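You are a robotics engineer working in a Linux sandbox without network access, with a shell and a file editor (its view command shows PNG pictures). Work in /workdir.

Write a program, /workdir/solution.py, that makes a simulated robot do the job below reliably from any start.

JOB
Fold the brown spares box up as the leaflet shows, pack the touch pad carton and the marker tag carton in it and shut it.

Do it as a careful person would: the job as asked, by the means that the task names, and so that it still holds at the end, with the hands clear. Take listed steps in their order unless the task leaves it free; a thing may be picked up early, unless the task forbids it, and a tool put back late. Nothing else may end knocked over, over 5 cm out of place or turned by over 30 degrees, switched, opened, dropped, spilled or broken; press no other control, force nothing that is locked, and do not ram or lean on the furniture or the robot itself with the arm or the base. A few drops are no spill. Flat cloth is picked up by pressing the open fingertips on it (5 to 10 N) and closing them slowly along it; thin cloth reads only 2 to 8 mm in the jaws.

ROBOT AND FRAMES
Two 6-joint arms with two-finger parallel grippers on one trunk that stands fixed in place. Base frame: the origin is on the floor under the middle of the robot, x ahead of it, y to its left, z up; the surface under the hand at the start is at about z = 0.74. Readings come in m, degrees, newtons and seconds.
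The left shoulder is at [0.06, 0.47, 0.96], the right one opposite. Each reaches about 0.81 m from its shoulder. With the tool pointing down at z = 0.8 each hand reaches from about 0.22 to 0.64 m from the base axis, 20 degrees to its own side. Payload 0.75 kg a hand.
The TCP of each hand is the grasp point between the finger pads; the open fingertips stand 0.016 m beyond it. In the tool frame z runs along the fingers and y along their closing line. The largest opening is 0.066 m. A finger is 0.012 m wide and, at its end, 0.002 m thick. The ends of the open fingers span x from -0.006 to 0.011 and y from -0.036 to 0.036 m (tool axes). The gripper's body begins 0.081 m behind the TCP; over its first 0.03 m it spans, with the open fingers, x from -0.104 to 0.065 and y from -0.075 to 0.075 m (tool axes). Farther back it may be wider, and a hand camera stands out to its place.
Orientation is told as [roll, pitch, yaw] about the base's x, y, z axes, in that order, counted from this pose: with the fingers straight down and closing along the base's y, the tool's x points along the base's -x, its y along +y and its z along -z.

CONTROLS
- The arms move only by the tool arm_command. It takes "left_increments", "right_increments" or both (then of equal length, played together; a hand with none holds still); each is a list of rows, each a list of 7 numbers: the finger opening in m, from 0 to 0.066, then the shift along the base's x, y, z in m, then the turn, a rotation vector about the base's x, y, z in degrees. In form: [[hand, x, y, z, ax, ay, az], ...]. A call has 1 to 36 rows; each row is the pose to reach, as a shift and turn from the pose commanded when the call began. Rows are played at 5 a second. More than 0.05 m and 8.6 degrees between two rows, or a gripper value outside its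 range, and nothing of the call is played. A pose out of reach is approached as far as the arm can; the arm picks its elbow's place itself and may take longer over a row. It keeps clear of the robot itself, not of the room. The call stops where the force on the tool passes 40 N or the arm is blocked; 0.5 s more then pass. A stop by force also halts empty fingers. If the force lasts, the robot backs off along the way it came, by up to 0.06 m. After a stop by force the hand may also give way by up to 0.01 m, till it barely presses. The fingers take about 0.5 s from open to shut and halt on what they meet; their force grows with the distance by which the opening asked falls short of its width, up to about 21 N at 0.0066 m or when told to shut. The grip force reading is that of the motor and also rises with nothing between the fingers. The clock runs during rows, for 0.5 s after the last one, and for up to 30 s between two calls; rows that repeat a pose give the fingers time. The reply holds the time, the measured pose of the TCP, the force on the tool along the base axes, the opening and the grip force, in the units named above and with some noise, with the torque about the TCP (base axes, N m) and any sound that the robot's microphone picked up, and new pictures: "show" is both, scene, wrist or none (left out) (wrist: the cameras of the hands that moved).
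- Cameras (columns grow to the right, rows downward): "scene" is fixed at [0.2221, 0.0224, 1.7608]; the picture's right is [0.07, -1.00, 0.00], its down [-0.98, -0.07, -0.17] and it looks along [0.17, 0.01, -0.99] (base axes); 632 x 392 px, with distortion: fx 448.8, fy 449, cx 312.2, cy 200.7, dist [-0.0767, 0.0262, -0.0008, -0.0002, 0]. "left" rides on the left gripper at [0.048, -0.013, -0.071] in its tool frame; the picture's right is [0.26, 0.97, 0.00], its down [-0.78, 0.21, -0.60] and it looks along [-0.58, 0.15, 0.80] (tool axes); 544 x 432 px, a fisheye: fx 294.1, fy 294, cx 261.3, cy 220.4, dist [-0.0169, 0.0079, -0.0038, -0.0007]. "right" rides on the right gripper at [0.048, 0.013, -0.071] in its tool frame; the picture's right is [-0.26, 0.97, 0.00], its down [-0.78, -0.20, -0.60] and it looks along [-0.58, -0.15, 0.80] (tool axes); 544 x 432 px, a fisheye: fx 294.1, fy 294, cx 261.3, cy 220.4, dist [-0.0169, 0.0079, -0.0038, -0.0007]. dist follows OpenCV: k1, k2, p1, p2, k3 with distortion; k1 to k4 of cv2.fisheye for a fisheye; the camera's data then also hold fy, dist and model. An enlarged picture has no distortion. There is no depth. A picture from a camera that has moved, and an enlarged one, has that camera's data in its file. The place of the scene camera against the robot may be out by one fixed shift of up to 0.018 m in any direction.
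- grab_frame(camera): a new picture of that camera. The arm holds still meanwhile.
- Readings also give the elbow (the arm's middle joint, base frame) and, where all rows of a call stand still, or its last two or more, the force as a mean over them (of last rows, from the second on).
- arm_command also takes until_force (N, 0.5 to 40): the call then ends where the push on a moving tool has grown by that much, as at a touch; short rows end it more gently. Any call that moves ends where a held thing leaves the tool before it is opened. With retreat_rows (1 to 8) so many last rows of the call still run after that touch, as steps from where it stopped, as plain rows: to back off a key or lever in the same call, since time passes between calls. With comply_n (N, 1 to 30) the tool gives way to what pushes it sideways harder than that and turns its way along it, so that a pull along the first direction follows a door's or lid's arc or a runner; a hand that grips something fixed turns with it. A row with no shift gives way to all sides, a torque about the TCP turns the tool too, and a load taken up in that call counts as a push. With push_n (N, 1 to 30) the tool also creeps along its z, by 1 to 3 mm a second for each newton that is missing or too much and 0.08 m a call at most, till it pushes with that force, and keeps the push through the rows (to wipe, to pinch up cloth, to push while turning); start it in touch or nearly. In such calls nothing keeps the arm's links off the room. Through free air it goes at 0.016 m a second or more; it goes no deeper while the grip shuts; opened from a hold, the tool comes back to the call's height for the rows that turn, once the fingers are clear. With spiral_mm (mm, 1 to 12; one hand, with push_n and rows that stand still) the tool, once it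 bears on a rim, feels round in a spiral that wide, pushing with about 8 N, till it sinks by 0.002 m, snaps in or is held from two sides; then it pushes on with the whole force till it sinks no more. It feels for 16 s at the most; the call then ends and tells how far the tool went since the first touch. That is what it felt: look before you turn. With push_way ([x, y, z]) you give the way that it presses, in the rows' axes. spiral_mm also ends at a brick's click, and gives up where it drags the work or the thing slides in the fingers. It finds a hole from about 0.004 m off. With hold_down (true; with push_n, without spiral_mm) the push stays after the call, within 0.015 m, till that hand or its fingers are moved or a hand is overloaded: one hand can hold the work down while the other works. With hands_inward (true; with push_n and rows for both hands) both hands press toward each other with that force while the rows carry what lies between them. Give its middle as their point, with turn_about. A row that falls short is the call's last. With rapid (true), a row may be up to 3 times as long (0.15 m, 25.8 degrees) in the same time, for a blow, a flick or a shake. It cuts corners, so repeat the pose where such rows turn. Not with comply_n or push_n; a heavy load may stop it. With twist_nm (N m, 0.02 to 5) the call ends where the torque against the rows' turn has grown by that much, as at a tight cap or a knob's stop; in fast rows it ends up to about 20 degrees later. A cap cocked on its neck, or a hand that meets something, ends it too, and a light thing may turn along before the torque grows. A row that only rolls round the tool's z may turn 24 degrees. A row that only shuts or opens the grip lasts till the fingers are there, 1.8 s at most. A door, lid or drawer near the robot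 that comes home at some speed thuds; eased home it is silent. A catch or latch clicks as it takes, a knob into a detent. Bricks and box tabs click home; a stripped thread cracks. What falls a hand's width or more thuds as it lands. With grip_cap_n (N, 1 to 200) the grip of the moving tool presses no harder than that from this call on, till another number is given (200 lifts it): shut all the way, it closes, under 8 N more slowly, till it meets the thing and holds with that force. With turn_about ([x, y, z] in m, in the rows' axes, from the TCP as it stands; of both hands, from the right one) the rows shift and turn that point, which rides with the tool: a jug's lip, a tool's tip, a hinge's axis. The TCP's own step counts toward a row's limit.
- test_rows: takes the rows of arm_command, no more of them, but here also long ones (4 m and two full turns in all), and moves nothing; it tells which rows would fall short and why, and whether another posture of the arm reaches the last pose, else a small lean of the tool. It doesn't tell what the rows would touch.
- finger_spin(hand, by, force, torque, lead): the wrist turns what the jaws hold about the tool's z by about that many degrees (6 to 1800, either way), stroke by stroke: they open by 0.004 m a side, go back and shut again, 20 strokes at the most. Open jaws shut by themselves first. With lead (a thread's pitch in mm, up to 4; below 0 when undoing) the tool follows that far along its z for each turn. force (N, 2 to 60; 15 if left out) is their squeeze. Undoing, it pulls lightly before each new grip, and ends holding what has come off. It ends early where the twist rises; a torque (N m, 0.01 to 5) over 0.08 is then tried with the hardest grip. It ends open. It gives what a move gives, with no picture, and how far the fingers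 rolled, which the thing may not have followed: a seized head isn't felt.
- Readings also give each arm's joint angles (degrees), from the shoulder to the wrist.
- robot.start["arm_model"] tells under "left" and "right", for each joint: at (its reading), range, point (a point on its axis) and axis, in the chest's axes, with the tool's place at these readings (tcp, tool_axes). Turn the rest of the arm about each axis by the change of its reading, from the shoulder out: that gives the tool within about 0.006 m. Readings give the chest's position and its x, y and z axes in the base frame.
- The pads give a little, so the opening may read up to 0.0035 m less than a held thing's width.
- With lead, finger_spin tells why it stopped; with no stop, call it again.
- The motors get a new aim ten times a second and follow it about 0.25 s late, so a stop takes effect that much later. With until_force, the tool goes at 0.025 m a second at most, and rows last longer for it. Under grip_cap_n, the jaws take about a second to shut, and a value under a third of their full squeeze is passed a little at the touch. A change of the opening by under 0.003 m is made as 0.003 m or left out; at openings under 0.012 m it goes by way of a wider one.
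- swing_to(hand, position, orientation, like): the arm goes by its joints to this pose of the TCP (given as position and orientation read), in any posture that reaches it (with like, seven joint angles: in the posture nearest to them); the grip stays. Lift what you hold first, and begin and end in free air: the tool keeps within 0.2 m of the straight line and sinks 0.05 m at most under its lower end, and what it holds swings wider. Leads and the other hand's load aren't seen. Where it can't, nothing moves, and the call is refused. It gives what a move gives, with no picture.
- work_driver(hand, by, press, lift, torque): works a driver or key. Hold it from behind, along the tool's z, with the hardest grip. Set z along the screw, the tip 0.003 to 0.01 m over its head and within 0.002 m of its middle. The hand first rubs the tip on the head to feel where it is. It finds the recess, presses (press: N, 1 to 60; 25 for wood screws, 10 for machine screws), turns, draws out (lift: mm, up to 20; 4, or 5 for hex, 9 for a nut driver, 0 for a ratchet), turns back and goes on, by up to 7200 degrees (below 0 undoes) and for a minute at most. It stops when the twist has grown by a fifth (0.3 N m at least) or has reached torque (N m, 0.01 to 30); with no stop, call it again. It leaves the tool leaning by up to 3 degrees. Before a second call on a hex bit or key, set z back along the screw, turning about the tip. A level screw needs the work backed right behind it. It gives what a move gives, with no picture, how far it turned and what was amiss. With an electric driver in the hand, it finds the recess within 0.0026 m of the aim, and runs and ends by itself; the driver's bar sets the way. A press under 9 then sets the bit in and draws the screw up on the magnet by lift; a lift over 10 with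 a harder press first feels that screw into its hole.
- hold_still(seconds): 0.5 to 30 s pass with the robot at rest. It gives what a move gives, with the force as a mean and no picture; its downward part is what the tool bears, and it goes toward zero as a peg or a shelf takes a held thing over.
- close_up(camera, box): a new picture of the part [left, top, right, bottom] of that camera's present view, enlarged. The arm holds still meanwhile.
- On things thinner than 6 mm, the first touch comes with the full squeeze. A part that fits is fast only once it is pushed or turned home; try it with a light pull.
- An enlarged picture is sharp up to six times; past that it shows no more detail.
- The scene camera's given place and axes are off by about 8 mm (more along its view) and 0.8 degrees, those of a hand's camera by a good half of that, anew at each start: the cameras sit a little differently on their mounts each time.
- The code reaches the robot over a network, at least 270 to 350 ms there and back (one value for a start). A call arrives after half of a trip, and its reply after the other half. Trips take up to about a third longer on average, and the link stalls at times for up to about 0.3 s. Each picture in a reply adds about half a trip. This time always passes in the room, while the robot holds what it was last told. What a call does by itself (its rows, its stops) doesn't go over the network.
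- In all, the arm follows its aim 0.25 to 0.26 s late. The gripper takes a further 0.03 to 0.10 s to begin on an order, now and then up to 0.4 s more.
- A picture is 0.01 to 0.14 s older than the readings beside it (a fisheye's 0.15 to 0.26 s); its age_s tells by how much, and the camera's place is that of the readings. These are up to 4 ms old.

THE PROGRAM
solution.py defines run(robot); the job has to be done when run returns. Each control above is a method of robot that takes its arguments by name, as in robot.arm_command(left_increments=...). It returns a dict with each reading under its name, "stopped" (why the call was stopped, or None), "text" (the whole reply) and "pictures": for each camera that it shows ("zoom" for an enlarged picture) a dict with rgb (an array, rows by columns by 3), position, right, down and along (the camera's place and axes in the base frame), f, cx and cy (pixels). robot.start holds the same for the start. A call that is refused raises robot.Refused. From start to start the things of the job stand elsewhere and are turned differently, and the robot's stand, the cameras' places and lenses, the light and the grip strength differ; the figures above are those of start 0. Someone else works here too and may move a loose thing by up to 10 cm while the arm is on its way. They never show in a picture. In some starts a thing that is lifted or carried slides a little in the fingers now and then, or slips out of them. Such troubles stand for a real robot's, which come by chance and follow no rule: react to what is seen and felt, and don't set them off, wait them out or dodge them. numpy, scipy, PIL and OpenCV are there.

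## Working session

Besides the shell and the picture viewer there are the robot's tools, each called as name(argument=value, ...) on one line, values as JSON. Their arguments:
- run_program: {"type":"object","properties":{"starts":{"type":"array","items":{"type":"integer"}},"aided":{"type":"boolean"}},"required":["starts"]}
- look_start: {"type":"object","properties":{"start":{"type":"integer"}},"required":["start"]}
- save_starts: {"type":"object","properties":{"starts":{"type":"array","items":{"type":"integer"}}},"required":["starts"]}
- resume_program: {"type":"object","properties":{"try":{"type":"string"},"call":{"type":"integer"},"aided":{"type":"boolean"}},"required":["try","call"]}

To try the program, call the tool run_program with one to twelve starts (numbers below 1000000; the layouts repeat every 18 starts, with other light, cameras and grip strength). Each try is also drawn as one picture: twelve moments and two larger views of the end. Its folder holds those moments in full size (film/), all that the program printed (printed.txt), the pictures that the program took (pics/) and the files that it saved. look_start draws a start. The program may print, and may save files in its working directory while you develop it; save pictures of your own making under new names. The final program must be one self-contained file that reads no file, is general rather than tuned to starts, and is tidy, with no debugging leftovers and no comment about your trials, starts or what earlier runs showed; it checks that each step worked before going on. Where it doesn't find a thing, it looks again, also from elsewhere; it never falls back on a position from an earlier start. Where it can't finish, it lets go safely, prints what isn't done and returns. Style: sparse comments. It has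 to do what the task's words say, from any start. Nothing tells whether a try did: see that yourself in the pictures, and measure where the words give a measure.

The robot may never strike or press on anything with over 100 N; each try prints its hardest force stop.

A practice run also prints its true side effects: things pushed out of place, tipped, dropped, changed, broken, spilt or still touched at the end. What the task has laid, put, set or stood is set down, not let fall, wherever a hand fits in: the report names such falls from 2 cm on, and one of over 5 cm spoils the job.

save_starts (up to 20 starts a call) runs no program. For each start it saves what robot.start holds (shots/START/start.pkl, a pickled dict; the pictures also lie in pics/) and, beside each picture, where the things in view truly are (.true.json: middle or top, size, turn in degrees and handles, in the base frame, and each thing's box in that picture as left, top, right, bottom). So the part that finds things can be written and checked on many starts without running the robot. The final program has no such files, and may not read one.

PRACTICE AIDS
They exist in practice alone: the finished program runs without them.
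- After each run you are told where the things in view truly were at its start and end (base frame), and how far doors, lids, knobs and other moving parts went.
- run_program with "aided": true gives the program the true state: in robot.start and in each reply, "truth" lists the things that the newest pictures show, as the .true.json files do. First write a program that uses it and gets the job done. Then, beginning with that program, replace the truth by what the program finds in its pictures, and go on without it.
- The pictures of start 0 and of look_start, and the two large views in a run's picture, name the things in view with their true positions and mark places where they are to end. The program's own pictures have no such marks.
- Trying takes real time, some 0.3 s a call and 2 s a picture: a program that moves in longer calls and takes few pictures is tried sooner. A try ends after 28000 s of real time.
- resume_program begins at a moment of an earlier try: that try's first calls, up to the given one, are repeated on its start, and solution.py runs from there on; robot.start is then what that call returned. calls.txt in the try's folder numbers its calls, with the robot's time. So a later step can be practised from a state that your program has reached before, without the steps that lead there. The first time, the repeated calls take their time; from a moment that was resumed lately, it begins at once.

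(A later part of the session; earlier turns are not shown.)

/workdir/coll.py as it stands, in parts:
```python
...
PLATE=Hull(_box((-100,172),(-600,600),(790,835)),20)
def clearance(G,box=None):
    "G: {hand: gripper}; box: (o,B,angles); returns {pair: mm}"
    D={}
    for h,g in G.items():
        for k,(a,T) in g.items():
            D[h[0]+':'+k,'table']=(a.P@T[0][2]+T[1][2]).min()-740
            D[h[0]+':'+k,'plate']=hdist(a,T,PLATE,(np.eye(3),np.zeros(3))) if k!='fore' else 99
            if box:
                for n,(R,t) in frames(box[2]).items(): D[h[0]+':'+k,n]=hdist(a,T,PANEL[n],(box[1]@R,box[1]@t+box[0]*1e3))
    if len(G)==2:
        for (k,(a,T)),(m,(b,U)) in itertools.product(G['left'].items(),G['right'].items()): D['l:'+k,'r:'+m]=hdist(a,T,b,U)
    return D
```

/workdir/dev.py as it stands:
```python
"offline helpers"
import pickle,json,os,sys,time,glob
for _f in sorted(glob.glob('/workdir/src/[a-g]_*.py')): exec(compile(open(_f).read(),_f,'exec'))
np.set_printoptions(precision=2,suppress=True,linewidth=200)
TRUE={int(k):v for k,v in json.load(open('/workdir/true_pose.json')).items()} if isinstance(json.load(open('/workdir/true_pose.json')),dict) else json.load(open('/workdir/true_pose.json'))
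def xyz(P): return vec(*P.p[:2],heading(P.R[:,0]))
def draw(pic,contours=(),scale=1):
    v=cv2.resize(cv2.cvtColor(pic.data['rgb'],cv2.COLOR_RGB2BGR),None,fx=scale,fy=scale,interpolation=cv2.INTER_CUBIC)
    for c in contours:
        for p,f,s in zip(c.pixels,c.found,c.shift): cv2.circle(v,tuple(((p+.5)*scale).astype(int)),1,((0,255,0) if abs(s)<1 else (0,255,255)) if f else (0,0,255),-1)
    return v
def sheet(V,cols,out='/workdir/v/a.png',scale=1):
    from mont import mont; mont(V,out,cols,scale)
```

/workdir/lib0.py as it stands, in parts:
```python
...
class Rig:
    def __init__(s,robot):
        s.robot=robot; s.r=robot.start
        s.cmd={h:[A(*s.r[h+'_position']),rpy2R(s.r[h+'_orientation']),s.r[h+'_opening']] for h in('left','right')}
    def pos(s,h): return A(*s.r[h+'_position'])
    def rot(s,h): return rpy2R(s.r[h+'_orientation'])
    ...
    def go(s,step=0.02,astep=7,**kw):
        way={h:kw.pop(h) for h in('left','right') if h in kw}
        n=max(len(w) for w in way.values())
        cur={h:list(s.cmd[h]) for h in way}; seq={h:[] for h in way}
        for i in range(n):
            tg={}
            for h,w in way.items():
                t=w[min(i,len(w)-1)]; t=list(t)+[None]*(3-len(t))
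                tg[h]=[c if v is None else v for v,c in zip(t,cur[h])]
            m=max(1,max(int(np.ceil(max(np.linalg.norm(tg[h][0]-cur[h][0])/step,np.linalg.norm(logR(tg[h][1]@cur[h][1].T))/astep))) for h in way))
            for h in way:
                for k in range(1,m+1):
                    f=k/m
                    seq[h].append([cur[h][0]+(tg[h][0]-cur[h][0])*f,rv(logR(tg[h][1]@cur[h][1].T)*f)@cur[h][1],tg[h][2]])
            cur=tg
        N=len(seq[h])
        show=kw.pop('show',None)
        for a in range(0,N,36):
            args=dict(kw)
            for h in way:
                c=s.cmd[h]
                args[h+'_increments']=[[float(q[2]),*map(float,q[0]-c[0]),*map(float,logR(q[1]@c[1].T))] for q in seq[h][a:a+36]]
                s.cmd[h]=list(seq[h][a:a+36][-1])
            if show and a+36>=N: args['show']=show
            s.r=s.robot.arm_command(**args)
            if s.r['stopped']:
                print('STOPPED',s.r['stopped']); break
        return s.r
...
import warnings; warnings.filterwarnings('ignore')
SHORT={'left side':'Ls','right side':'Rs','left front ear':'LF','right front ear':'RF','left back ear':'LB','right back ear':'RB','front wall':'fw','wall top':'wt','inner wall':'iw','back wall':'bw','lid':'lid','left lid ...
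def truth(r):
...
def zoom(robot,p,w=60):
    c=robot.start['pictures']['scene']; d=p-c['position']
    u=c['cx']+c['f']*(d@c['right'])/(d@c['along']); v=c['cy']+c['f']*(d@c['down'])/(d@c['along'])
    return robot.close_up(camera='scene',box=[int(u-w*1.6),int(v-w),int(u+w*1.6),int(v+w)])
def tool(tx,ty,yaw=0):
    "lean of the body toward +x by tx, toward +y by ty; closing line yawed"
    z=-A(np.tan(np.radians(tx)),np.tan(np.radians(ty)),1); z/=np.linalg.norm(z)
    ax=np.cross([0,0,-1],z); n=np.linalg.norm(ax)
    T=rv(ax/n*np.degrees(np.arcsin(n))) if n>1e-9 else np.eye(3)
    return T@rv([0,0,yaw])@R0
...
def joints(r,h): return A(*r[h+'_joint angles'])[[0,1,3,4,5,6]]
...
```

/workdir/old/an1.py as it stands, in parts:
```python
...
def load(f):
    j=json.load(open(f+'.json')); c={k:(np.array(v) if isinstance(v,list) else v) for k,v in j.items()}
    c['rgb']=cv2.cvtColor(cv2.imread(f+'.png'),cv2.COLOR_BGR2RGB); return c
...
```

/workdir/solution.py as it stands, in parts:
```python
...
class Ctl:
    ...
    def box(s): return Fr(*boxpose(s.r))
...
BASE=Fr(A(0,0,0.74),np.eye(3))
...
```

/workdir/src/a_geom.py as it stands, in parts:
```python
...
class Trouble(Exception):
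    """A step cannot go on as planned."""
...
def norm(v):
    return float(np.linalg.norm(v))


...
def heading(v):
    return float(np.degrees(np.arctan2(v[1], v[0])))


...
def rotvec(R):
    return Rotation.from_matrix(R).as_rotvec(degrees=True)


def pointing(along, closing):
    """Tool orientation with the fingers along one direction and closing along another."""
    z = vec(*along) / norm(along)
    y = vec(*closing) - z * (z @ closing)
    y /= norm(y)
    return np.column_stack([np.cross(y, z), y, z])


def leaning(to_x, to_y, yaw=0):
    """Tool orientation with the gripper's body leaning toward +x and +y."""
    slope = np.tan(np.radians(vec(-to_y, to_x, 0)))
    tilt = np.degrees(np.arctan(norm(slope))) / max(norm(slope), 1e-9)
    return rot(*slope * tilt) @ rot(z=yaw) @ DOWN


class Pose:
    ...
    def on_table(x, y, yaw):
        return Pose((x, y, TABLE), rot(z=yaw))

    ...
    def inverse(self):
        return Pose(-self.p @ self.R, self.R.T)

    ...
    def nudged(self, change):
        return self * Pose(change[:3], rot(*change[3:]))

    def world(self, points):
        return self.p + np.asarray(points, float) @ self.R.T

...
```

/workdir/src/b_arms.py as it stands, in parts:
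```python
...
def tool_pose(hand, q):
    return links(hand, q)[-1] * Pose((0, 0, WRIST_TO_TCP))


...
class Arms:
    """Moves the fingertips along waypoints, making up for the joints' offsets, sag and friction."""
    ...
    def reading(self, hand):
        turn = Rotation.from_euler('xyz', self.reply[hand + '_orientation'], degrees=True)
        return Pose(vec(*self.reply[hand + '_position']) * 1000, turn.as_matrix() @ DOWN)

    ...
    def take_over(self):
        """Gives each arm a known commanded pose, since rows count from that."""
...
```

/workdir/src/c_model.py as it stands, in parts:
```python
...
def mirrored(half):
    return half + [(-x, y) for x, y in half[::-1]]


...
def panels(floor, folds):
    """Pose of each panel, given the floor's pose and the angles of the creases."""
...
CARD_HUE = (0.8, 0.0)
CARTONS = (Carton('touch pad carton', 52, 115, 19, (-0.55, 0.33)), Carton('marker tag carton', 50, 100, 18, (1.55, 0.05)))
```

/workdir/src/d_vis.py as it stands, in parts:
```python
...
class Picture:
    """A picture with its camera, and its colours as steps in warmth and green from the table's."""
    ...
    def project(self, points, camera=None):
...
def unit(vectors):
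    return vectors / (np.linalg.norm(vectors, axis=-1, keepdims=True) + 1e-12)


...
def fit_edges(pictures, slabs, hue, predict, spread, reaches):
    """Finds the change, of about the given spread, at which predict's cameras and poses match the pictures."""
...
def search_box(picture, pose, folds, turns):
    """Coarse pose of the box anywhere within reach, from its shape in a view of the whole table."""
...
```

View /workdir/v/a.png

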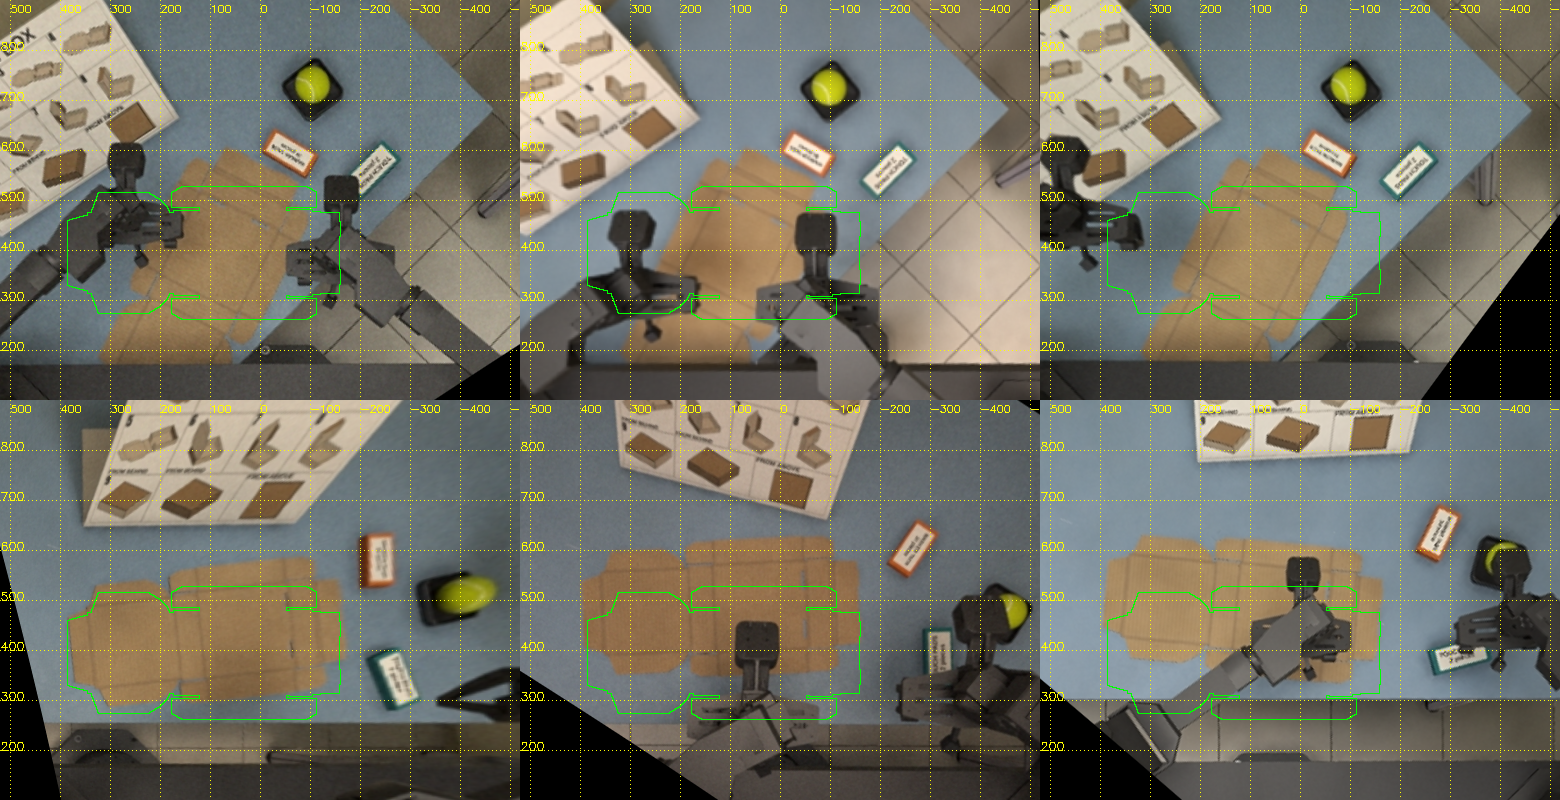

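```bash
cd /workdir && cat > t4.py <<'E'
exec(open('dev.py').read())
for s in (14,56,7,1013,13):
    S=pickle.load(open(f'shots/{s}/start.pkl','rb')); pic=Picture(S['pictures']['scene']); c=pic.data
    m=((pic.light>np.percentile(pic.light[pic.table],50)+0.25)&(pic.colour[...,0]<0.5)).astype('u1'); m=cv2.morphologyEx(m,cv2.MORPH_CLOSE,np.ones((3,3)))
    for k in sorted(cv2.findContours(m,0,2)[0],key=cv2.contourArea)[-3:]:
        q=cv2.approxPolyDP(cv2.convexHull(k),8,True)[:,0].astype(float)
        if len(q)!=4 or cv2.contourArea(k)<6000: continue
        K=np.array([[c['f'],0,c['cx']],[0,c['fy'],c['cy']],[0,0,1]]); u=cv2.undistortPoints(q[:,None],K,np.array(c['dist']))[:,0]; d=np.c_[u,np.ones(4)]@pic.given.R.T
        # rectangle from vanishing directions
        e1=unit(np.cross(np.cross(d[0],d[1]),np.cross(d[3],d[2]))); e2=unit(np.cross(np.cross(d[1],d[2]),np.cross(d[0],d[3]))); n=unit(np.cross(e1,e2))
        P=d/(d@n)[:,None]; P*=np.sign(-P[0,2]); P*= (pic.given.p[2]-742)/-P[:,2].min(); print(s,(P+pic.given.p-vec(0,0,740)).round().tolist(),n)
E
python t4.py
cat > src/e_eyes.py <<'E'
# Looking

# TCP, lean toward x and y, and yaw of the left hand's views of the flat blank; the right hand's are mirrored.
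CALIBRATION_VIEWS = (
    ((340, 200, 140), 10, 0, -90), ((440, 290, 160), 0, 35, -60), ((470, 130, 120), 0, 40, -90),
    ((400, 130, 110), -35, 0, 0), ((330, 170, 220), 0, 10, 0), ((420, 130, 110), 20, 10, 60),
    ((440, 250, 180), -30, 40, 115), ((420, 250, 130), 15, 30, 140),
)
JOINT_SPREAD = vec(1, 1, 1, 2, 2, 3)
MOUNT_SPREAD = vec(3, 3, 3, 0.5, 0.5, 0.5)
SCENE_SPREAD = vec(12, 12, 12, 0.8, 0.8, 0.8)


def slid(pose, change):
    return pose * Pose((change[0], change[1], 0), rot(z=change[2]))


class Eyes:
    """Takes pictures and knows where the cameras truly are."""

    def __init__(self, robot, arms):
        self.robot, self.arms = robot, arms
        self.mount = {camera: np.zeros(6) for camera in ('left', 'right', 'scene')}

    def place(self, picture, offset, mount):
        """True pose of a picture's camera, given its arm's joint offsets and the error of its mount."""
        if picture.source == 'scene':
            return Pose(picture.given.p + mount[:3], rot(*mount[3:]) @ picture.given.R)
        read = tool_pose(picture.source, picture.joints)
        return tool_pose(picture.source, picture.joints + offset) * (read.inverse() * picture.given).nudged(mount)

    def develop(self, source, data):
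        picture = Picture(data)
        picture.source = source
        if source in HANDS:
            picture.joints = joints(source, self.arms.reading(source))
        picture.camera = self.place(picture, self.arms.offset.get(source), self.mount[source])
        return picture

    def from_hands(self, ways, **options):
        """Moves the hands, lets them settle and returns their pictures."""
        self.arms.go({hand: [*own[:-1], replace(own[-1], wait=2)] for hand, own in ways.items()}, show=True, **options)
        return [self.develop(hand, self.arms.reply['pictures'][hand]) for hand in ways]

    def overview(self):
        self.arms.go({hand: [BASE.way((300, 500 * side, 260), leaning(0, 0, -10 * side), 66, free=True, wait=2)]
                      for hand, side in HANDS.items()}, cap=200)
        return self.develop('scene', self.robot.grab_frame(camera='scene')['pictures']['scene'])

    def close_up(self, overview, points):
        """Enlarged scene picture that holds the points."""
        pixels, size = overview.project(points), vec(*overview.table.shape[::-1])
        corners = np.clip([pixels.min(0) - 12, pixels.max(0) + 12], 0, size - 1)
        reply = self.robot.close_up(camera='scene', box=[int(v) for v in corners.ravel()])
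        return self.develop('scene', reply['pictures']['zoom'])

    def calibrate(self, blank, overview):
        """Fits joint offsets and camera mounts to views of the flat blank; returns its pose, or None."""
        pictures = [self.close_up(overview, blank.world([(x, y, 0) for x in (-135, 135) for y in (-196, 352)]))]
        for (x, y, z), to_x, to_y, yaw in CALIBRATION_VIEWS:
            pictures += self.from_hands({hand: [BASE.way((x, y * side, z), leaning(to_x, to_y * side, yaw * side), 66, free=True)]
                                         for hand, side in HANDS.items()})
        return self.adjust(blank, pictures)

    def adjust(self, blank, pictures):
        def split(change):
            offsets = dict(zip(HANDS, change[3:15].reshape(2, 6)))
            return slid(blank, change), offsets, dict(zip(self.mount, change[15:].reshape(3, 6)))

        def predict(change):
            pose, offsets, mounts = split(change)
            return [self.place(p, offsets.get(p.source), mounts[p.source]) for p in pictures], panels(pose, {})

        spread = np.r_[20, 20, 2, JOINT_SPREAD, JOINT_SPREAD, MOUNT_SPREAD, MOUNT_SPREAD, SCENE_SPREAD]
        change, contours = fit_edges(pictures, BOX_SLABS, CARD_HUE, predict, spread, (60, 40, 24, 12, 6, 4))
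        shifts = [abs(contour.shift[contour.found]) for contour in contours]
        self.contours = contours
        if sum(len(shift) > 30 and np.median(shift) < 1.2 for shift in shifts) < 0.7 * len(pictures):
            return None
        pose, self.arms.offset, self.mount = split(change)
        return pose


E
cat > src/f_job.py <<'E'
# The job

WORK_PLACE = Pose.on_table(395, 35, 0)
ACROSS = pointing((0, 0, -1), (-1, 0, 0))


class Job:
    def __init__(self, robot):
        self.arms = Arms(robot)
        self.eyes = Eyes(robot, self.arms)
        self.box, self.folds = WORK_PLACE, {}
        self.go = self.arms.go

    def find_blank(self):
        for _ in range(3):
            overview = self.eyes.overview()
            blank = search_box(overview, WORK_PLACE, {}, range(-180, 180, 3))
            blank = blank and self.eyes.calibrate(blank, overview)
            if blank:
                self.box = blank
                return
        raise Trouble('the flat blank was not found')


E
cat > src/g_run.py <<'E'
def run(robot):
    job = Job(robot)
    job.arms.take_over()
    job.find_blank()
E
cat > dbg.py <<'E'


# ---- development only ----
import pickle, os
np.set_printoptions(precision=1, suppress=True, linewidth=200)
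SHORT={'left side':'near side','right side':'far side','left front ear':'near front ear','right front ear':'far front ear','left back ear':'near back ear','right back ear':'far back ear','front wall':'front wall','wall top':'wall top','inner wall':'inner wall','back wall':'back wall','lid':'lid','left lid wing':'near wing','right lid wing':'far wing','lid flap':'flap'}
ABBR={'near side':'Ns','far side':'Fs','near front ear':'NF','far front ear':'FF','near back ear':'NB','far back ear':'FB','front wall':'fw','wall top':'wt','inner wall':'iw','back wall':'bw','lid':'lid','near wing':'Nw','far wing':'Fw','flap':'fl'}
MID={'far side':(110.6,0),'near side':(-110.6,0),'far front ear':(110.6,-118),'near front ear':(-110.6,-118),'far back ear':(110,115.6),'near back ear':(-110,115.6),'front wall':(0,-115.6),'wall top':(0,-143),'inner wall':(0,-170),'back wall':(0,115.6),'lid':(0,226.2),'flap':(0,332.5)}
def true_state(truth,old={}):
    T={t['name']:t for t in truth or []}; b=T.get('brown spares box')
    if not b: return None,{}
    a={v:T['brown spares box '+k]['now'] for k,v in SHORT.items() if 'brown spares box '+k in T}; C={v:vec(*T['brown spares box '+k]['centre'])*1e3 for k,v in SHORT.items() if 'brown spares box '+k in T}
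    c0=vec(*b['centre'])*1e3
    if 'lid' in a and 'back wall' not in a:
        c=C['lid']-c0; v=complex(c@vec(-sin(b['yaw']),cos(b['yaw']),0)-91.6,c[2])/(48.1+86.5*np.exp(1j*np.radians(a['lid']))); a['back wall']=float(np.degrees(np.angle(v)))
    F=panels(Pose(),a); P=[vec(0,0)]; Q=[c0[:2]]
    def known(k): return k=='floor' or (k in a and known(CREASES[k][0]))
    for k in MID:
        if k in C and known(k): P.append(F[k].world((*MID[k],1.5))[:2]); Q.append(C[k][:2])
    P=np.array(P)@[1,1j]; Q=np.array(Q)@[1,1j]
    z=((Q-Q.mean())*np.conj(P-P.mean())).sum()+1e4*np.exp(1j*np.radians(b['yaw'])); z/=abs(z); c=Q.mean()-z*P.mean()
    return Pose.on_table(c.real,c.imag,np.degrees(np.angle(z))),a
def xyz(P): return vec(*P.p[:2],heading(P.R[:,0]))
def short(a): return ' '.join('%s=%.0f'%(ABBR[k],a[k]) for k in ABBR if abs(a.get(k,0))>1.5)
class Spy:
    def __init__(s,robot): s.r=robot; s.start=robot.start; s.Refused=robot.Refused; s.n=RESUME['n'] if RESUME else 0; s.truth=robot.start.get('truth'); s.time=robot.start['time']
    def __getattr__(s,k):
        def f(**kw):
            r=getattr(s.r,k)(**kw); s.n+=1; s.truth=r.get('truth') or s.truth; s.time=r.get('time',s.time)
            if r.get('stopped'): print('  #%d STOP'%s.n,r['stopped'][:90])
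            if 'heard' in r['text']: print('  #%d'%s.n,re.findall('heard:.*',r['text']))
            return r
        return f
PICS=[]; STATES={}; TAG=['']
_develop=Eyes.develop
def develop(self,source,data):
    p=_develop(self,source,data)
    if not DRY: PICS.append(dict(tag=TAG[0],n=self.robot.n,source=source,data={**data,'rgb':cv2.imencode('.png',data['rgb'])[1]},joints=getattr(p,'joints',None),camera=(p.camera.p,p.camera.R),truth=self.robot.truth))
    return p
Eyes.develop=develop
DRY=False; RESUME=None
_run=run
def run(robot):
    try: main(Spy(robot))
    finally:
        if not DRY: pickle.dump(dict(pics=PICS,states=STATES),open('log.pkl','wb'))
E
cat > m.py <<'E'
def main(robot):
    job=Job(robot); job.arms.take_over(); job.find_blank()
    print(xyz(job.box)-xyz(true_state(robot.truth)[0]),job.arms.offset,job.eyes.mount,robot.time)
    print([(c.found.sum().item(),round(float(np.median(abs(c.shift[c.found]))),2)) for c in job.eyes.contours])
E
cat > mk.sh <<'E'
cat src/[a-g]_*.py dbg.py m.py > solution.py
E
cat > dry.py <<'E'
"kinematic dry run with clearance checks: python dry.py layout..."
import sys,pickle,json,io,contextlib,traceback,itertools
import lib0
cn=dict(vars(lib0)); exec(open('box0.py').read(),cn); exec(open('coll.py').read(),cn)
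ns={}; exec(compile(open('solution.py').read(),'solution.py','exec'),ns); globals().update({k:v for k,v in ns.items() if not k.startswith('__')}); ns['DRY']=True
Hull,_box,hdist=cn['Hull'],cn['_box'],cn['hdist']; I=(np.eye(3),np.zeros(3))
TRUE=json.load(open('true_pose.json'))
def obstacles(st):
    T={x['name']:x for x in json.load(open(f'shots/{st}/pics/000_scene.true.json'))['things']}; O={}
    for k in('touch pad carton','marker tag carton'):
        s=vec(*T[k]['size'])*500; O[k[:6]]=(Hull(_box((-s[0],s[0]),(-s[1],s[1]),(-s[2],s[2]))),(rot(z=T[k]['yaw']),vec(*T[k]['centre'])*1e3))
    b={9:(.5,-.42),14:(.72,-.1)}.get(st) or T['tennis ball']['centre']; u=np.random.default_rng(0).normal(size=(60,3)); O['ball']=(Hull(unit(u)*35,20),(np.eye(3),vec(b[0]*1e3,b[1]*1e3,777)))
    L=[(665,165,740),(433,515,740),(815,265,970),(583,615,970),(900,330,740)] if st==14 else [(640,-150,740),(640,350,740),(820,-150,970),(820,350,970),(950,0,740)]
    O['leaflet']=(Hull(np.array(L,float),20),I); return O
class Mock:
    class Refused(Exception): pass
    def __init__(s,st):
        s.start=pickle.load(open(f'shots/{st}/start.pkl','rb')); s.start['truth']=json.load(open(f'shots/{st}/pics/000_scene.true.json'))['things']; s.r=dict(s.start,stopped=None,text=''); s.c={}; s.r['pictures']['zoom']=s.r['pictures']['scene']
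    def put(s,h,P,o=None):
        s.r=dict(s.r); s.r[h+'_position']=list(P.p/1e3); s.r[h+'_orientation']=list(Rotation.from_matrix(P.R@DOWN).as_euler('xyz',degrees=True)); s.c[h]=P
        if o is not None: s.r[h+'_opening']=o if o>0 or s.r[h+'_opening']<0.05 else 0.06
    def arm_command(s,**k):
        for h in HANDS:
            rows=k.get(h+'_increments')
            if not rows: continue
            assert len(rows)<=36; P=last=s.c[h]
            for r in rows:
                N=Pose(P.p+vec(*r[1:4])*1e3,rot(*r[4:])@P.R); assert norm(N.p-last.p)<=50 and norm(rotvec(N.R@last.R.T))<=8.6 and 0<=r[0]<=0.066; last=N; s.put(h,N,r[0])
        return s.r
    def swing_to(s,hand,position,orientation,like=None): s.put(hand,Pose(vec(*position)*1e3,Rotation.from_euler('xyz',orientation,degrees=True).as_matrix()@DOWN)); return s.r
    def grab_frame(s,**k): return s.r
    close_up=hold_still=grab_frame
go0=Arms.go; SEEN={}; CUR={}
OLD={'near side':'Ls','far side':'Rs','near front ear':'LF','far front ear':'RF','near back ear':'LB','far back ear':'RB','front wall':'fw','wall top':'wt','inner wall':'iw','back wall':'bw','lid':'lid','near wing':'Lw','far wing':'Rw','flap':'fl'}
def go(g,ways,**k):
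    path=g.path(ways); cur=dict(g.goal); bad={}; last={}
    for i,row in enumerate(path):
        cur.update(row)
        for h,w in row.items():
            q=joints(h,w.tool())
            if q is None: bad[h[0],'REACH']=0; continue
            if q[1]>65 or q[4]<14 or abs(q[5])>170 or abs(q[3])>170 or q[4]>121 or (h in last and abs(q-last[h]).max()>20): bad[h[0],'JOINT']=str(q.round())
            last[h]=q
        if i%3 and i<len(path)-1: continue
        G={h:cn['gripper'](h,w.tool().p/1e3,w.R,max(w.opening,2*abs(w.spot[1]))/1e3) for h,w in cur.items()}; job=CUR.get('job')
        D=cn['clearance'](G,(job.box.p/1e3,job.box.R,{OLD[k]:v for k,v in job.folds.items()}) if job and any(w.free for own in ways.values() for w in own) and not any(w.free is False for own in ways.values() for w in own[:1]) and i<free_rows(g,ways) else None)
        for h,gr in G.items():
            for kk,(a,T) in gr.items():
                for n,(b,U) in OBS.items(): D[h[0]+':'+kk,n]=hdist(a,T,b,U)
        for kk,d in D.items():
            if d<(-3 if kk[0][2:4] in('f+','f-') and kk[1]=='table' else 8): bad[kk]=min(round(d),bad.get(kk,99))
    if bad:
        f=[x for x in traceback.extract_stack() if x.filename=='solution.py' and x.name not in('go','from_hands','approach')][-1]; t='  %s:%d '%(f.name,f.lineno)+' '.join('%s-%s:%s'%(*k,v) for k,v in bad.items())
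        if t not in SEEN: SEEN[t]=1; print(st,t,file=sys.stderr)
    go0(g,ways,**k)
def free_rows(g,ways):
    n=max(max([i+1 for i,w in enumerate(own) if w.free],default=0) for own in ways.values()); return len(g.path({h:own[:n] for h,own in ways.items()}))
Arms.go=go
init0=Job.__init__
def init(s,r): init0(s,r); CUR['job']=s
Job.__init__=init
def adjust(s,blank,pictures): s.contours=[]; t=TRUE[st]; return Pose.on_table(t[0]*1e3,t[1]*1e3,t[2])
Eyes.adjust=adjust
for st in map(int,sys.argv[1:]):
    OBS=obstacles(st); ns['OBS']=OBS; m=Mock(st)
    with contextlib.redirect_stdout(io.StringIO()): ns['run'](m)
print('dry done')
E
sh mk.sh; time python dry.py 0 14 12 5
```

```text
14 [[784.0, 260.0, 259.0], [661.0, 184.0, 2.0], [417.0, 518.0, 38.0], [541.0, 594.0, 295.0]] [ 0.68  0.55 -0.49]
56 [[812.0, 158.0, 254.0], [803.0, -257.0, 295.0], [667.0, -267.0, 44.0], [675.0, 148.0, 2.0]] [ 0.88 -0.07 -0.47]
7 [[953.0, -185.0, 263.0], [812.0, -187.0, 2.0], [797.0, 229.0, 8.0], [938.0, 231.0, 269.0]] [ 0.88  0.04 -0.48]
1013 [[887.0, -207.0, 260.0], [750.0, -228.0, 2.0], [693.0, 178.0, 12.0], [829.0, 199.0, 271.0]] [ 0.87  0.14 -0.47]
13 [[797.0, -139.0, 264.0], [652.0, -102.0, 7.0], [764.0, 307.0, 2.0], [909.0, 270.0, 259.0]] [ 0.83 -0.23 -0.5 ]
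dry done
real	0m14.523s
user	0m14.626s
sys	0m0.472s
```

```bash
cd /workdir && python - <<'E'
s=open('dry.py').read()
s=s.replace("[(665,165,740),(433,515,740),(815,265,970),(583,615,970),(900,330,740)]","[(665,165,740),(425,517,740),(779,246,1002),(541,598,1002),(900,330,740)]").replace("(820,-150,970),(820,350,970)","(782,-150,1002),(782,350,1002)")
open('dry.py','w').write(s)
E
python dry.py 14 12
```

```text
dry done
```

run_program(starts=[0,14,7], aided=true)

```text
start 0: the program ran to its end; ended at 39 s after 13 calls; force stops 0; side effects: none; picture: runs/039_start0/film.png
truly, at the start (base frame, m): brown spares box middle [0.353, 0.09, 0.741], turned 7.0 degrees; touch pad carton middle [0.399, -0.21, 0.749], turned 90.0 degrees; brown spares box inside top [0.353, 0.092, 0.743], turned 7.0 degrees; marker tag carton middle [0.566, -0.256, 0.749], turned 21.0 degrees; tennis ball middle [0.31, -0.326, 0.777], turned -84.0 degrees; brown spares box inner wall middle [0.374, -0.079, 0.741], turned to 0.0 degrees (shut 90.0, open 0.0); brown spares box wall top middle [0.371, -0.052, 0.741], turned to -0.0 degrees (shut 90.0, open 0.0); small black dish middle [0.31, -0.326, 0.75], turned -84.0 degrees; brown spares box front wall middle [0.368, -0.025, 0.741], turned to -0.0 degrees (shut 90.0, open 0.0); brown spares box left front ear middle [0.258, -0.04, 0.741], turned to -0.0 degrees (shut 90.0, open 0.0); brown spares box right front ear middle [0.477, -0.013, 0.741], turned to -0.0 degrees (shut 90.0, open 0.0); brown spares box left side middle [0.243, 0.076, 0.741], turned to 0.0 degrees (shut 90.0, open 0.0); brown spares box left back ear middle [0.229, 0.19, 0.741], turned to 0.0 degrees (shut 90.0, open 0.0); brown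 spares box back wall middle [0.339, 0.205, 0.741], turned to -0.0 degrees (shut 90.0, open 0.0); brown spares box right side middle [0.463, 0.104, 0.741], turned to 0.0 degrees (shut 90.0, open 0.0); brown spares box right back ear middle [0.448, 0.218, 0.741], turned to 0.0 degrees (shut 90.0, open 0.0)
truly, at the end (base frame, m): brown spares box middle [0.353, 0.09, 0.741], turned 7.0 degrees; touch pad carton middle [0.399, -0.21, 0.749], turned 90.0 degrees; brown spares box inside top [0.353, 0.092, 0.743], turned 7.0 degrees; marker tag carton middle [0.566, -0.256, 0.749], turned 21.0 degrees; brown spares box right back ear middle [0.448, 0.218, 0.741], turned to 0.0 degrees (shut 90.0, open 0.0); brown spares box right lid wing middle [0.424, 0.33, 0.741], turned to 0.0 degrees (shut 90.0, open 0.0); tennis ball middle [0.31, -0.326, 0.777], turned -84.0 degrees; brown spares box back wall middle [0.339, 0.205, 0.741], turned to -0.0 degrees (shut 90.0, open 0.0); brown spares box lid middle [0.325, 0.314, 0.741], turned to 0.0 degrees (shut 90.0, open 0.0); small black dish middle [0.31, -0.326, 0.75], turned -84.0 degrees; brown spares box right side middle [0.463, 0.104, 0.741], turned to 0.0 degrees (shut 90.0, open 0.0); brown spares box inner wall middle [0.374, -0.079, 0.741], turned to 0.0 degrees (shut 90.0, open 0.0); brown spares box lid flap middle [0.312, 0.42, 0.741], turned to 0.0 degrees (shut 90.0, open 0.0); brown spares box left lid wing middle [0.225, 0.305, 0.741], turned to 0.0 degrees (shut 90.0, open 0.0); brown spares box left back ear middle [0.229, 0.19, 0.741], turned to 0.0 degrees (shut 90.0, open 0.0); brown spares box wall top middle [0.371, -0.052, 0.741], turned to -0.0 degrees (shut 90.0, open 0.0)
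truly, parts that move: brown spares box inner wall turns from 90 (shut) to 0 (open) degrees: 0 at the start, 0 to 0 on the way, 0 at the end; brown spares box wall top turns from 90 (shut) to 0 (open) degrees: -0 at the start, -0 to -0 on the way, -0 at the end; brown spares box front wall turns from 90 (shut) to 0 (open) degrees: -0 at the start, -0 to -0 on the way, -0 at the end; brown spares box left front ear turns from 90 (shut) to 0 (open) degrees: -0 at the start, -0 to -0 on the way, -0 at the end; brown spares box right front ear turns from 90 (shut) to 0 (open) degrees: -0 at the start, -0 to -0 on the way, -0 at the end; brown spares box left side turns from 90 (shut) to 0 (open) degrees: 0 at the start, 0 to 0 on the way, 0 at the end; brown spares box left back ear turns from 90 (shut) to 0 (open) degrees: 0 at the start, 0 to 0 on the way, 0 at the end; brown spares box back wall turns from 90 (shut) to 0 (open) degrees: -0 at the start, -0 to -0 on the way, -0 at the end
[-1.4  3.   0.3] {'left': array([-0.3, -0. ,  0.4, -0.6,  0.5, -0.3]), 'right': array([ 0.6, -0.1,  0.2, -0.9, -0.6, -1.5])} {'left': array([-1.1,  0.8, -0.4, -0.1,  0. , -0.1]), 'right': array([ 2.7,  0.4,  0.4,  0.1, -0.2, -0.2]), 'scene': array([-14.8,   7.4,  -3.5,   0.6,  -0.2,   0.3])} 38.6
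[(255, 0.17), (142, 0.32), (204, 0.19), (147, 0.43), (138, 0.25), (103, 0.37), (170, 0.18), (102, 0.63), (60, 0.28), (160, 0.28), (101, 0.18), (120, 0.2), (64, 0.96), (195, 0.21), (138, 0.13), (126, 0.24), (93, 0.21)]

start 14: the program ran to its end; ended at 39 s after 13 calls; force stops 0; side effects: none; picture: runs/039_start14/film.png
truly, at the start (base frame, m): brown spares box middle [0.397, 0.082, 0.741], turned 64.0 degrees; touch pad carton middle [0.555, -0.218, 0.749], turned 45.0 degrees; brown spares box inside top [0.396, 0.083, 0.743], turned 64.0 degrees; marker tag carton middle [0.589, -0.059, 0.749], turned -31.0 degrees; brown spares box right side middle [0.447, 0.181, 0.741], turned to 0.0 degrees (shut 90.0, open 0.0); brown spares box right back ear middle [0.343, 0.232, 0.741], turned to 0.0 degrees (shut 90.0, open 0.0); brown spares box back wall middle [0.294, 0.134, 0.741], turned to -0.0 degrees (shut 90.0, open 0.0); brown spares box right front ear middle [0.552, 0.129, 0.741], turned to -0.0 degrees (shut 90.0, open 0.0); brown spares box front wall middle [0.501, 0.03, 0.741], turned to -0.0 degrees (shut 90.0, open 0.0); brown spares box left side middle [0.348, -0.017, 0.741], turned to 0.0 degrees (shut 90.0, open 0.0); brown spares box right lid wing middle [0.237, 0.274, 0.741], turned to 0.0 degrees (shut 90.0, open 0.0); brown spares box left back ear middle [0.245, 0.034, 0.741], turned to 0.0 degrees (shut 90.0, open 0.0); brown spares box lid middle [0.195, 0.183, 0.741], turned to 0.0 degrees (shut 90.0, open 0.0); brown spares box wall top middle [0.525, 0.018, 0.741], turned to -0.0 degrees (shut 90.0, open 0.0); brown spares box inner wall middle [0.55, 0.006, 0.741], turned to 0.0 degrees (shut 90.0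, open 0.0); brown spares box left front ear middle [0.453, -0.069, 0.741], turned to -0.0 degrees (shut 90.0, open 0.0)
truly, at the end (base frame, m): brown spares box middle [0.397, 0.082, 0.741], turned 64.0 degrees; touch pad carton middle [0.555, -0.218, 0.749], turned 45.0 degrees; brown spares box inside top [0.396, 0.083, 0.743], turned 64.0 degrees; marker tag carton middle [0.589, -0.059, 0.749], turned -31.0 degrees; brown spares box right side middle [0.447, 0.181, 0.741], turned to 0.0 degrees (shut 90.0, open 0.0); brown spares box right back ear middle [0.343, 0.232, 0.741], turned to 0.0 degrees (shut 90.0, open 0.0); brown spares box back wall middle [0.294, 0.134, 0.741], turned to -0.0 degrees (shut 90.0, open 0.0); brown spares box right front ear middle [0.552, 0.129, 0.741], turned to -0.0 degrees (shut 90.0, open 0.0); brown spares box right lid wing middle [0.237, 0.274, 0.741], turned to 0.0 degrees (shut 90.0, open 0.0); box leaflet middle [0.624, 0.387, 0.873], turned -56.0 degrees; brown spares box left front ear middle [0.453, -0.069, 0.741], turned to -0.0 degrees (shut 90.0, open 0.0); brown spares box lid middle [0.195, 0.183, 0.741], turned to 0.0 degrees (shut 90.0, open 0.0); brown spares box front wall middle [0.501, 0.03, 0.741], turned to -0.0 degrees (shut 90.0, open 0.0); brown spares box left side middle [0.348, -0.017, 0.741], turned to 0.0 degrees (shut 90.0, open 0.0); brown spares box wall top middle [0.525, 0.018, 0.741], turned to -0.0 degrees (shut 90.0, open 0.0); brown spares box inner wall middle [0.55, 0.006, 0.741], turned to 0.0 degrees (shut 90.0, open 0.0)
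truly, parts that move: brown spares box right side turns from 90 (shut) to 0 (open) degrees: 0 at the start, 0 to 0 on the way, 0 at the end; brown spares box right back ear turns from 90 (shut) to 0 (open) degrees: 0 at the start, 0 to 0 on the way, 0 at the end; brown spares box back wall turns from 90 (shut) to 0 (open) degrees: -0 at the start, -0 to -0 on the way, -0 at the end; brown spares box right front ear turns from 90 (shut) to 0 (open) degrees: -0 at the start, -0 to -0 on the way, -0 at the end; brown spares box front wall turns from 90 (shut) to 0 (open) degrees: -0 at the start, -0 to -0 on the way, -0 at the end; brown spares box left side turns from 90 (shut) to 0 (open) degrees: 0 at the start, 0 to 0 on the way, 0 at the end; brown spares box right lid wing turns from 90 (shut) to 0 (open) degrees: 0 at the start, 0 to 0 on the way, 0 at the end; brown spares box left back ear turns from 90 (shut) to 0 (open) degrees: 0 at the start, 0 to 0 on the way, 0 at the end
[-0.9  2.   0.3] {'left': array([-0.6, -0.2,  0.2,  0.4,  0.5, -0.8]), 'right': array([-0.4, -0.4,  0.4,  1.1, -0.7,  0.1])} {'left': array([ 1.9, -1.2,  5.7,  0.2,  0.5,  0.2]), 'right': array([ 0.7, -0.8,  7.7,  0.2, -0.1, -0.1]), 'scene': array([  0.7,  -9.3, -14.7,  -0.2,  -0.4,   0.4])} 38.2
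[(205, 0.1), (144, 0.13), (155, 0.34), (146, 0.38), (167, 0.26), (118, 0.48), (160, 0.1), (99, 0.14), (78, 0.22), (159, 0.19), (122, 0.14), (54, 0.4), (52, 0.27), (181, 0.15), (143, 0.38), (113, 0.23), (91, 0.13)]

start 7: the program ran to its end; ended at 39 s after 13 calls; force stops 0; side effects: none; picture: runs/039_start7/film.png
truly, at the start (base frame, m): brown spares box middle [0.479, 0.037, 0.741], turned -5.0 degrees; touch pad carton middle [0.389, -0.313, 0.749], turned -165.0 degrees; brown spares box inside top [0.48, 0.039, 0.743], turned -5.0 degrees; marker tag carton middle [0.63, -0.271, 0.749], turned 64.0 degrees; brown spares box left side middle [0.369, 0.048, 0.741], turned to 0.0 degrees (shut 90.0, open 0.0); brown spares box left front ear middle [0.358, -0.069, 0.741], turned to -0.0 degrees (shut 90.0, open 0.0); brown spares box left back ear middle [0.381, 0.163, 0.741], turned to 0.0 degrees (shut 90.0, open 0.0); brown spares box inner wall middle [0.463, -0.132, 0.741], turned to 0.0 degrees (shut 90.0, open 0.0); brown spares box front wall middle [0.468, -0.078, 0.741], turned to -0.0 degrees (shut 90.0, open 0.0); brown spares box back wall middle [0.491, 0.153, 0.741], turned to -0.0 degrees (shut 90.0, open 0.0); brown spares box wall top middle [0.466, -0.105, 0.741], turned to -0.0 degrees (shut 90.0, open 0.0); tennis ball middle [0.569, -0.391, 0.777], turned -105.0 degrees; small black dish middle [0.569, -0.391, 0.75], turned -105.0 degrees; brown spares box left lid wing middle [0.401, 0.276, 0.741], turned to 0.0 degrees (shut 90.0, open 0.0); brown spares box right side middle [0.59, 0.027, 0.741], turned to 0.0 degrees (shut 90.0, open 0.0); brown spares box right front ear middle [0.578, -0.09, 0.741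], turned to -0.0 degrees (shut 90.0, open 0.0)
truly, at the end (base frame, m): brown spares box middle [0.479, 0.037, 0.741], turned -5.0 degrees; touch pad carton middle [0.389, -0.313, 0.749], turned -165.0 degrees; brown spares box inside top [0.48, 0.039, 0.743], turned -5.0 degrees; marker tag carton middle [0.63, -0.271, 0.749], turned 64.0 degrees; brown spares box left lid wing middle [0.401, 0.276, 0.741], turned to 0.0 degrees (shut 90.0, open 0.0); brown spares box lid middle [0.501, 0.263, 0.741], turned to 0.0 degrees (shut 90.0, open 0.0); brown spares box left back ear middle [0.381, 0.163, 0.741], turned to 0.0 degrees (shut 90.0, open 0.0); brown spares box inner wall middle [0.463, -0.132, 0.741], turned to 0.0 degrees (shut 90.0, open 0.0); brown spares box back wall middle [0.491, 0.153, 0.741], turned to -0.0 degrees (shut 90.0, open 0.0); brown spares box lid flap middle [0.511, 0.368, 0.741], turned to 0.0 degrees (shut 90.0, open 0.0); brown spares box wall top middle [0.466, -0.105, 0.741], turned to -0.0 degrees (shut 90.0, open 0.0); tennis ball middle [0.569, -0.391, 0.777], turned -105.0 degrees; brown spares box right lid wing middle [0.602, 0.256, 0.741], turned to 0.0 degrees (shut 90.0, open 0.0); brown spares box front wall middle [0.468, -0.078, 0.741], turned to -0.0 degrees (shut 90.0, open 0.0); small black dish middle [0.569, -0.391, 0.75], turned -105.0 degrees; brown spares box left front ear middle [0.358, -0.069, 0.741], turned to -0.0 degrees (shut 90.0, open 0.0)
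truly, parts that move: brown spares box left side turns from 90 (shut) to 0 (open) degrees: 0 at the start, 0 to 0 on the way, 0 at the end; brown spares box left front ear turns from 90 (shut) to 0 (open) degrees: -0 at the start, -0 to -0 on the way, -0 at the end; brown spares box left back ear turns from 90 (shut) to 0 (open) degrees: 0 at the start, 0 to 0 on the way, 0 at the end; brown spares box inner wall turns from 90 (shut) to 0 (open) degrees: 0 at the start, 0 to 0 on the way, 0 at the end; brown spares box front wall turns from 90 (shut) to 0 (open) degrees: -0 at the start, -0 to -0 on the way, -0 at the end; brown spares box back wall turns from 90 (shut) to 0 (open) degrees: -0 at the start, -0 to -0 on the way, -0 at the end; brown spares box wall top turns from 90 (shut) to 0 (open) degrees: -0 at the start, -0 to -0 on the way, -0 at the end; brown spares box left lid wing turns from 90 (shut) to 0 (open) degrees: 0 at the start, 0 to 0 on the way, 0 at the end
[-1.4  4.1  0.6] {'left': array([-1. , -0.3,  0.3,  1.5,  1.8,  0.1]), 'right': array([ 1. , -0.1,  0.3, -1.9, -1.3, -2.6])} {'left': array([ 1.4, -5.9, -1.7, -0.1, -0. ,  0.2]), 'right': array([ 2.2, -0.4,  2.8,  0.1, -0.1, -0.3]), 'scene': array([-21.7,  -1.7, -11.3,  -1.3,  -0.3,   1.1])} 38.5
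[(278, 0.14), (161, 0.19), (218, 0.42), (225, 0.25), (202, 0.35), (152, 0.15), (216, 0.2), (165, 0.29), (95, 0.53), (211, 0.13), (201, 0.38), (119, 0.15), (41, 0.42), (213, 0.21), (137, 0.29), (76, 0.68), (67, 0.17)]
```

```bash
cd /workdir && cat >> dev.py <<'E'
exec(open('/workdir/dbg.py').read().split('class Spy')[0])
def load(run):
    D=pickle.load(open(f'/workdir/runs/{run}/log.pkl','rb')); out=[]
    for d in D['pics']:
        p=Picture({**d['data'],'rgb':cv2.imdecode(d['data']['rgb'],1)}); p.source=d['source']; p.joints=d['joints']; p.camera=Pose(*d['camera']); p.tag=d['tag']; p.truth=d['truth']; p.n=d['n']; out.append(p)
    return out
class FakeArms: 
    def __init__(s): s.offset={h:np.zeros(6) for h in HANDS}
E
cat > t5.py <<'E'
exec(open('dev.py').read())
V=[]
for run in ('039_start0','039_start14','039_start7'):
    P=load(run); e=Eyes(None,FakeArms()); b=search_box(P[0],WORK_PLACE,{},range(-180,180,3)); t=time.time(); B=e.adjust(b,P[1:]); print(time.time()-t)
    if run.endswith('t0'): sheet([draw(c.picture,[c]) for c in e.contours],5,'v/b.png',0.6)
    for h in HANDS:
        ps=[p for p in P if p.source==h]; p=ps[0]; im=np.max([q.data['rgb'] for q in ps],axis=0)
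        M=(tool_pose(h,p.joints).inverse()*p.given).nudged(e.mount[h])
        for f in (-1,1):
            c=np.array([(x,f*(33+y),z) for x,y,z in ((8.5,0,16),(-3.5,0,16),(8.5,2,16),(-3.5,2,16))]); u=p.project(c,M); o=u.mean(0).astype(int)-30
            v=cv2.resize(cv2.cvtColor(im[o[1]:o[1]+60,o[0]:o[0]+60],cv2.COLOR_RGB2BGR),None,fx=6,fy=6,interpolation=cv2.INTER_CUBIC); v=(255*(v/255.)**0.6).astype('u1')
            for a in u: cv2.circle(v,tuple(((a-o+.5)*6).astype(int)),3,(0,255,0),-1)
            V.append(v)
sheet(V,4)
E
rm -f v/a.png v/b.png; python t5.py
```

```text
14.74879002571106
15.281240224838257
13.980252981185913
```

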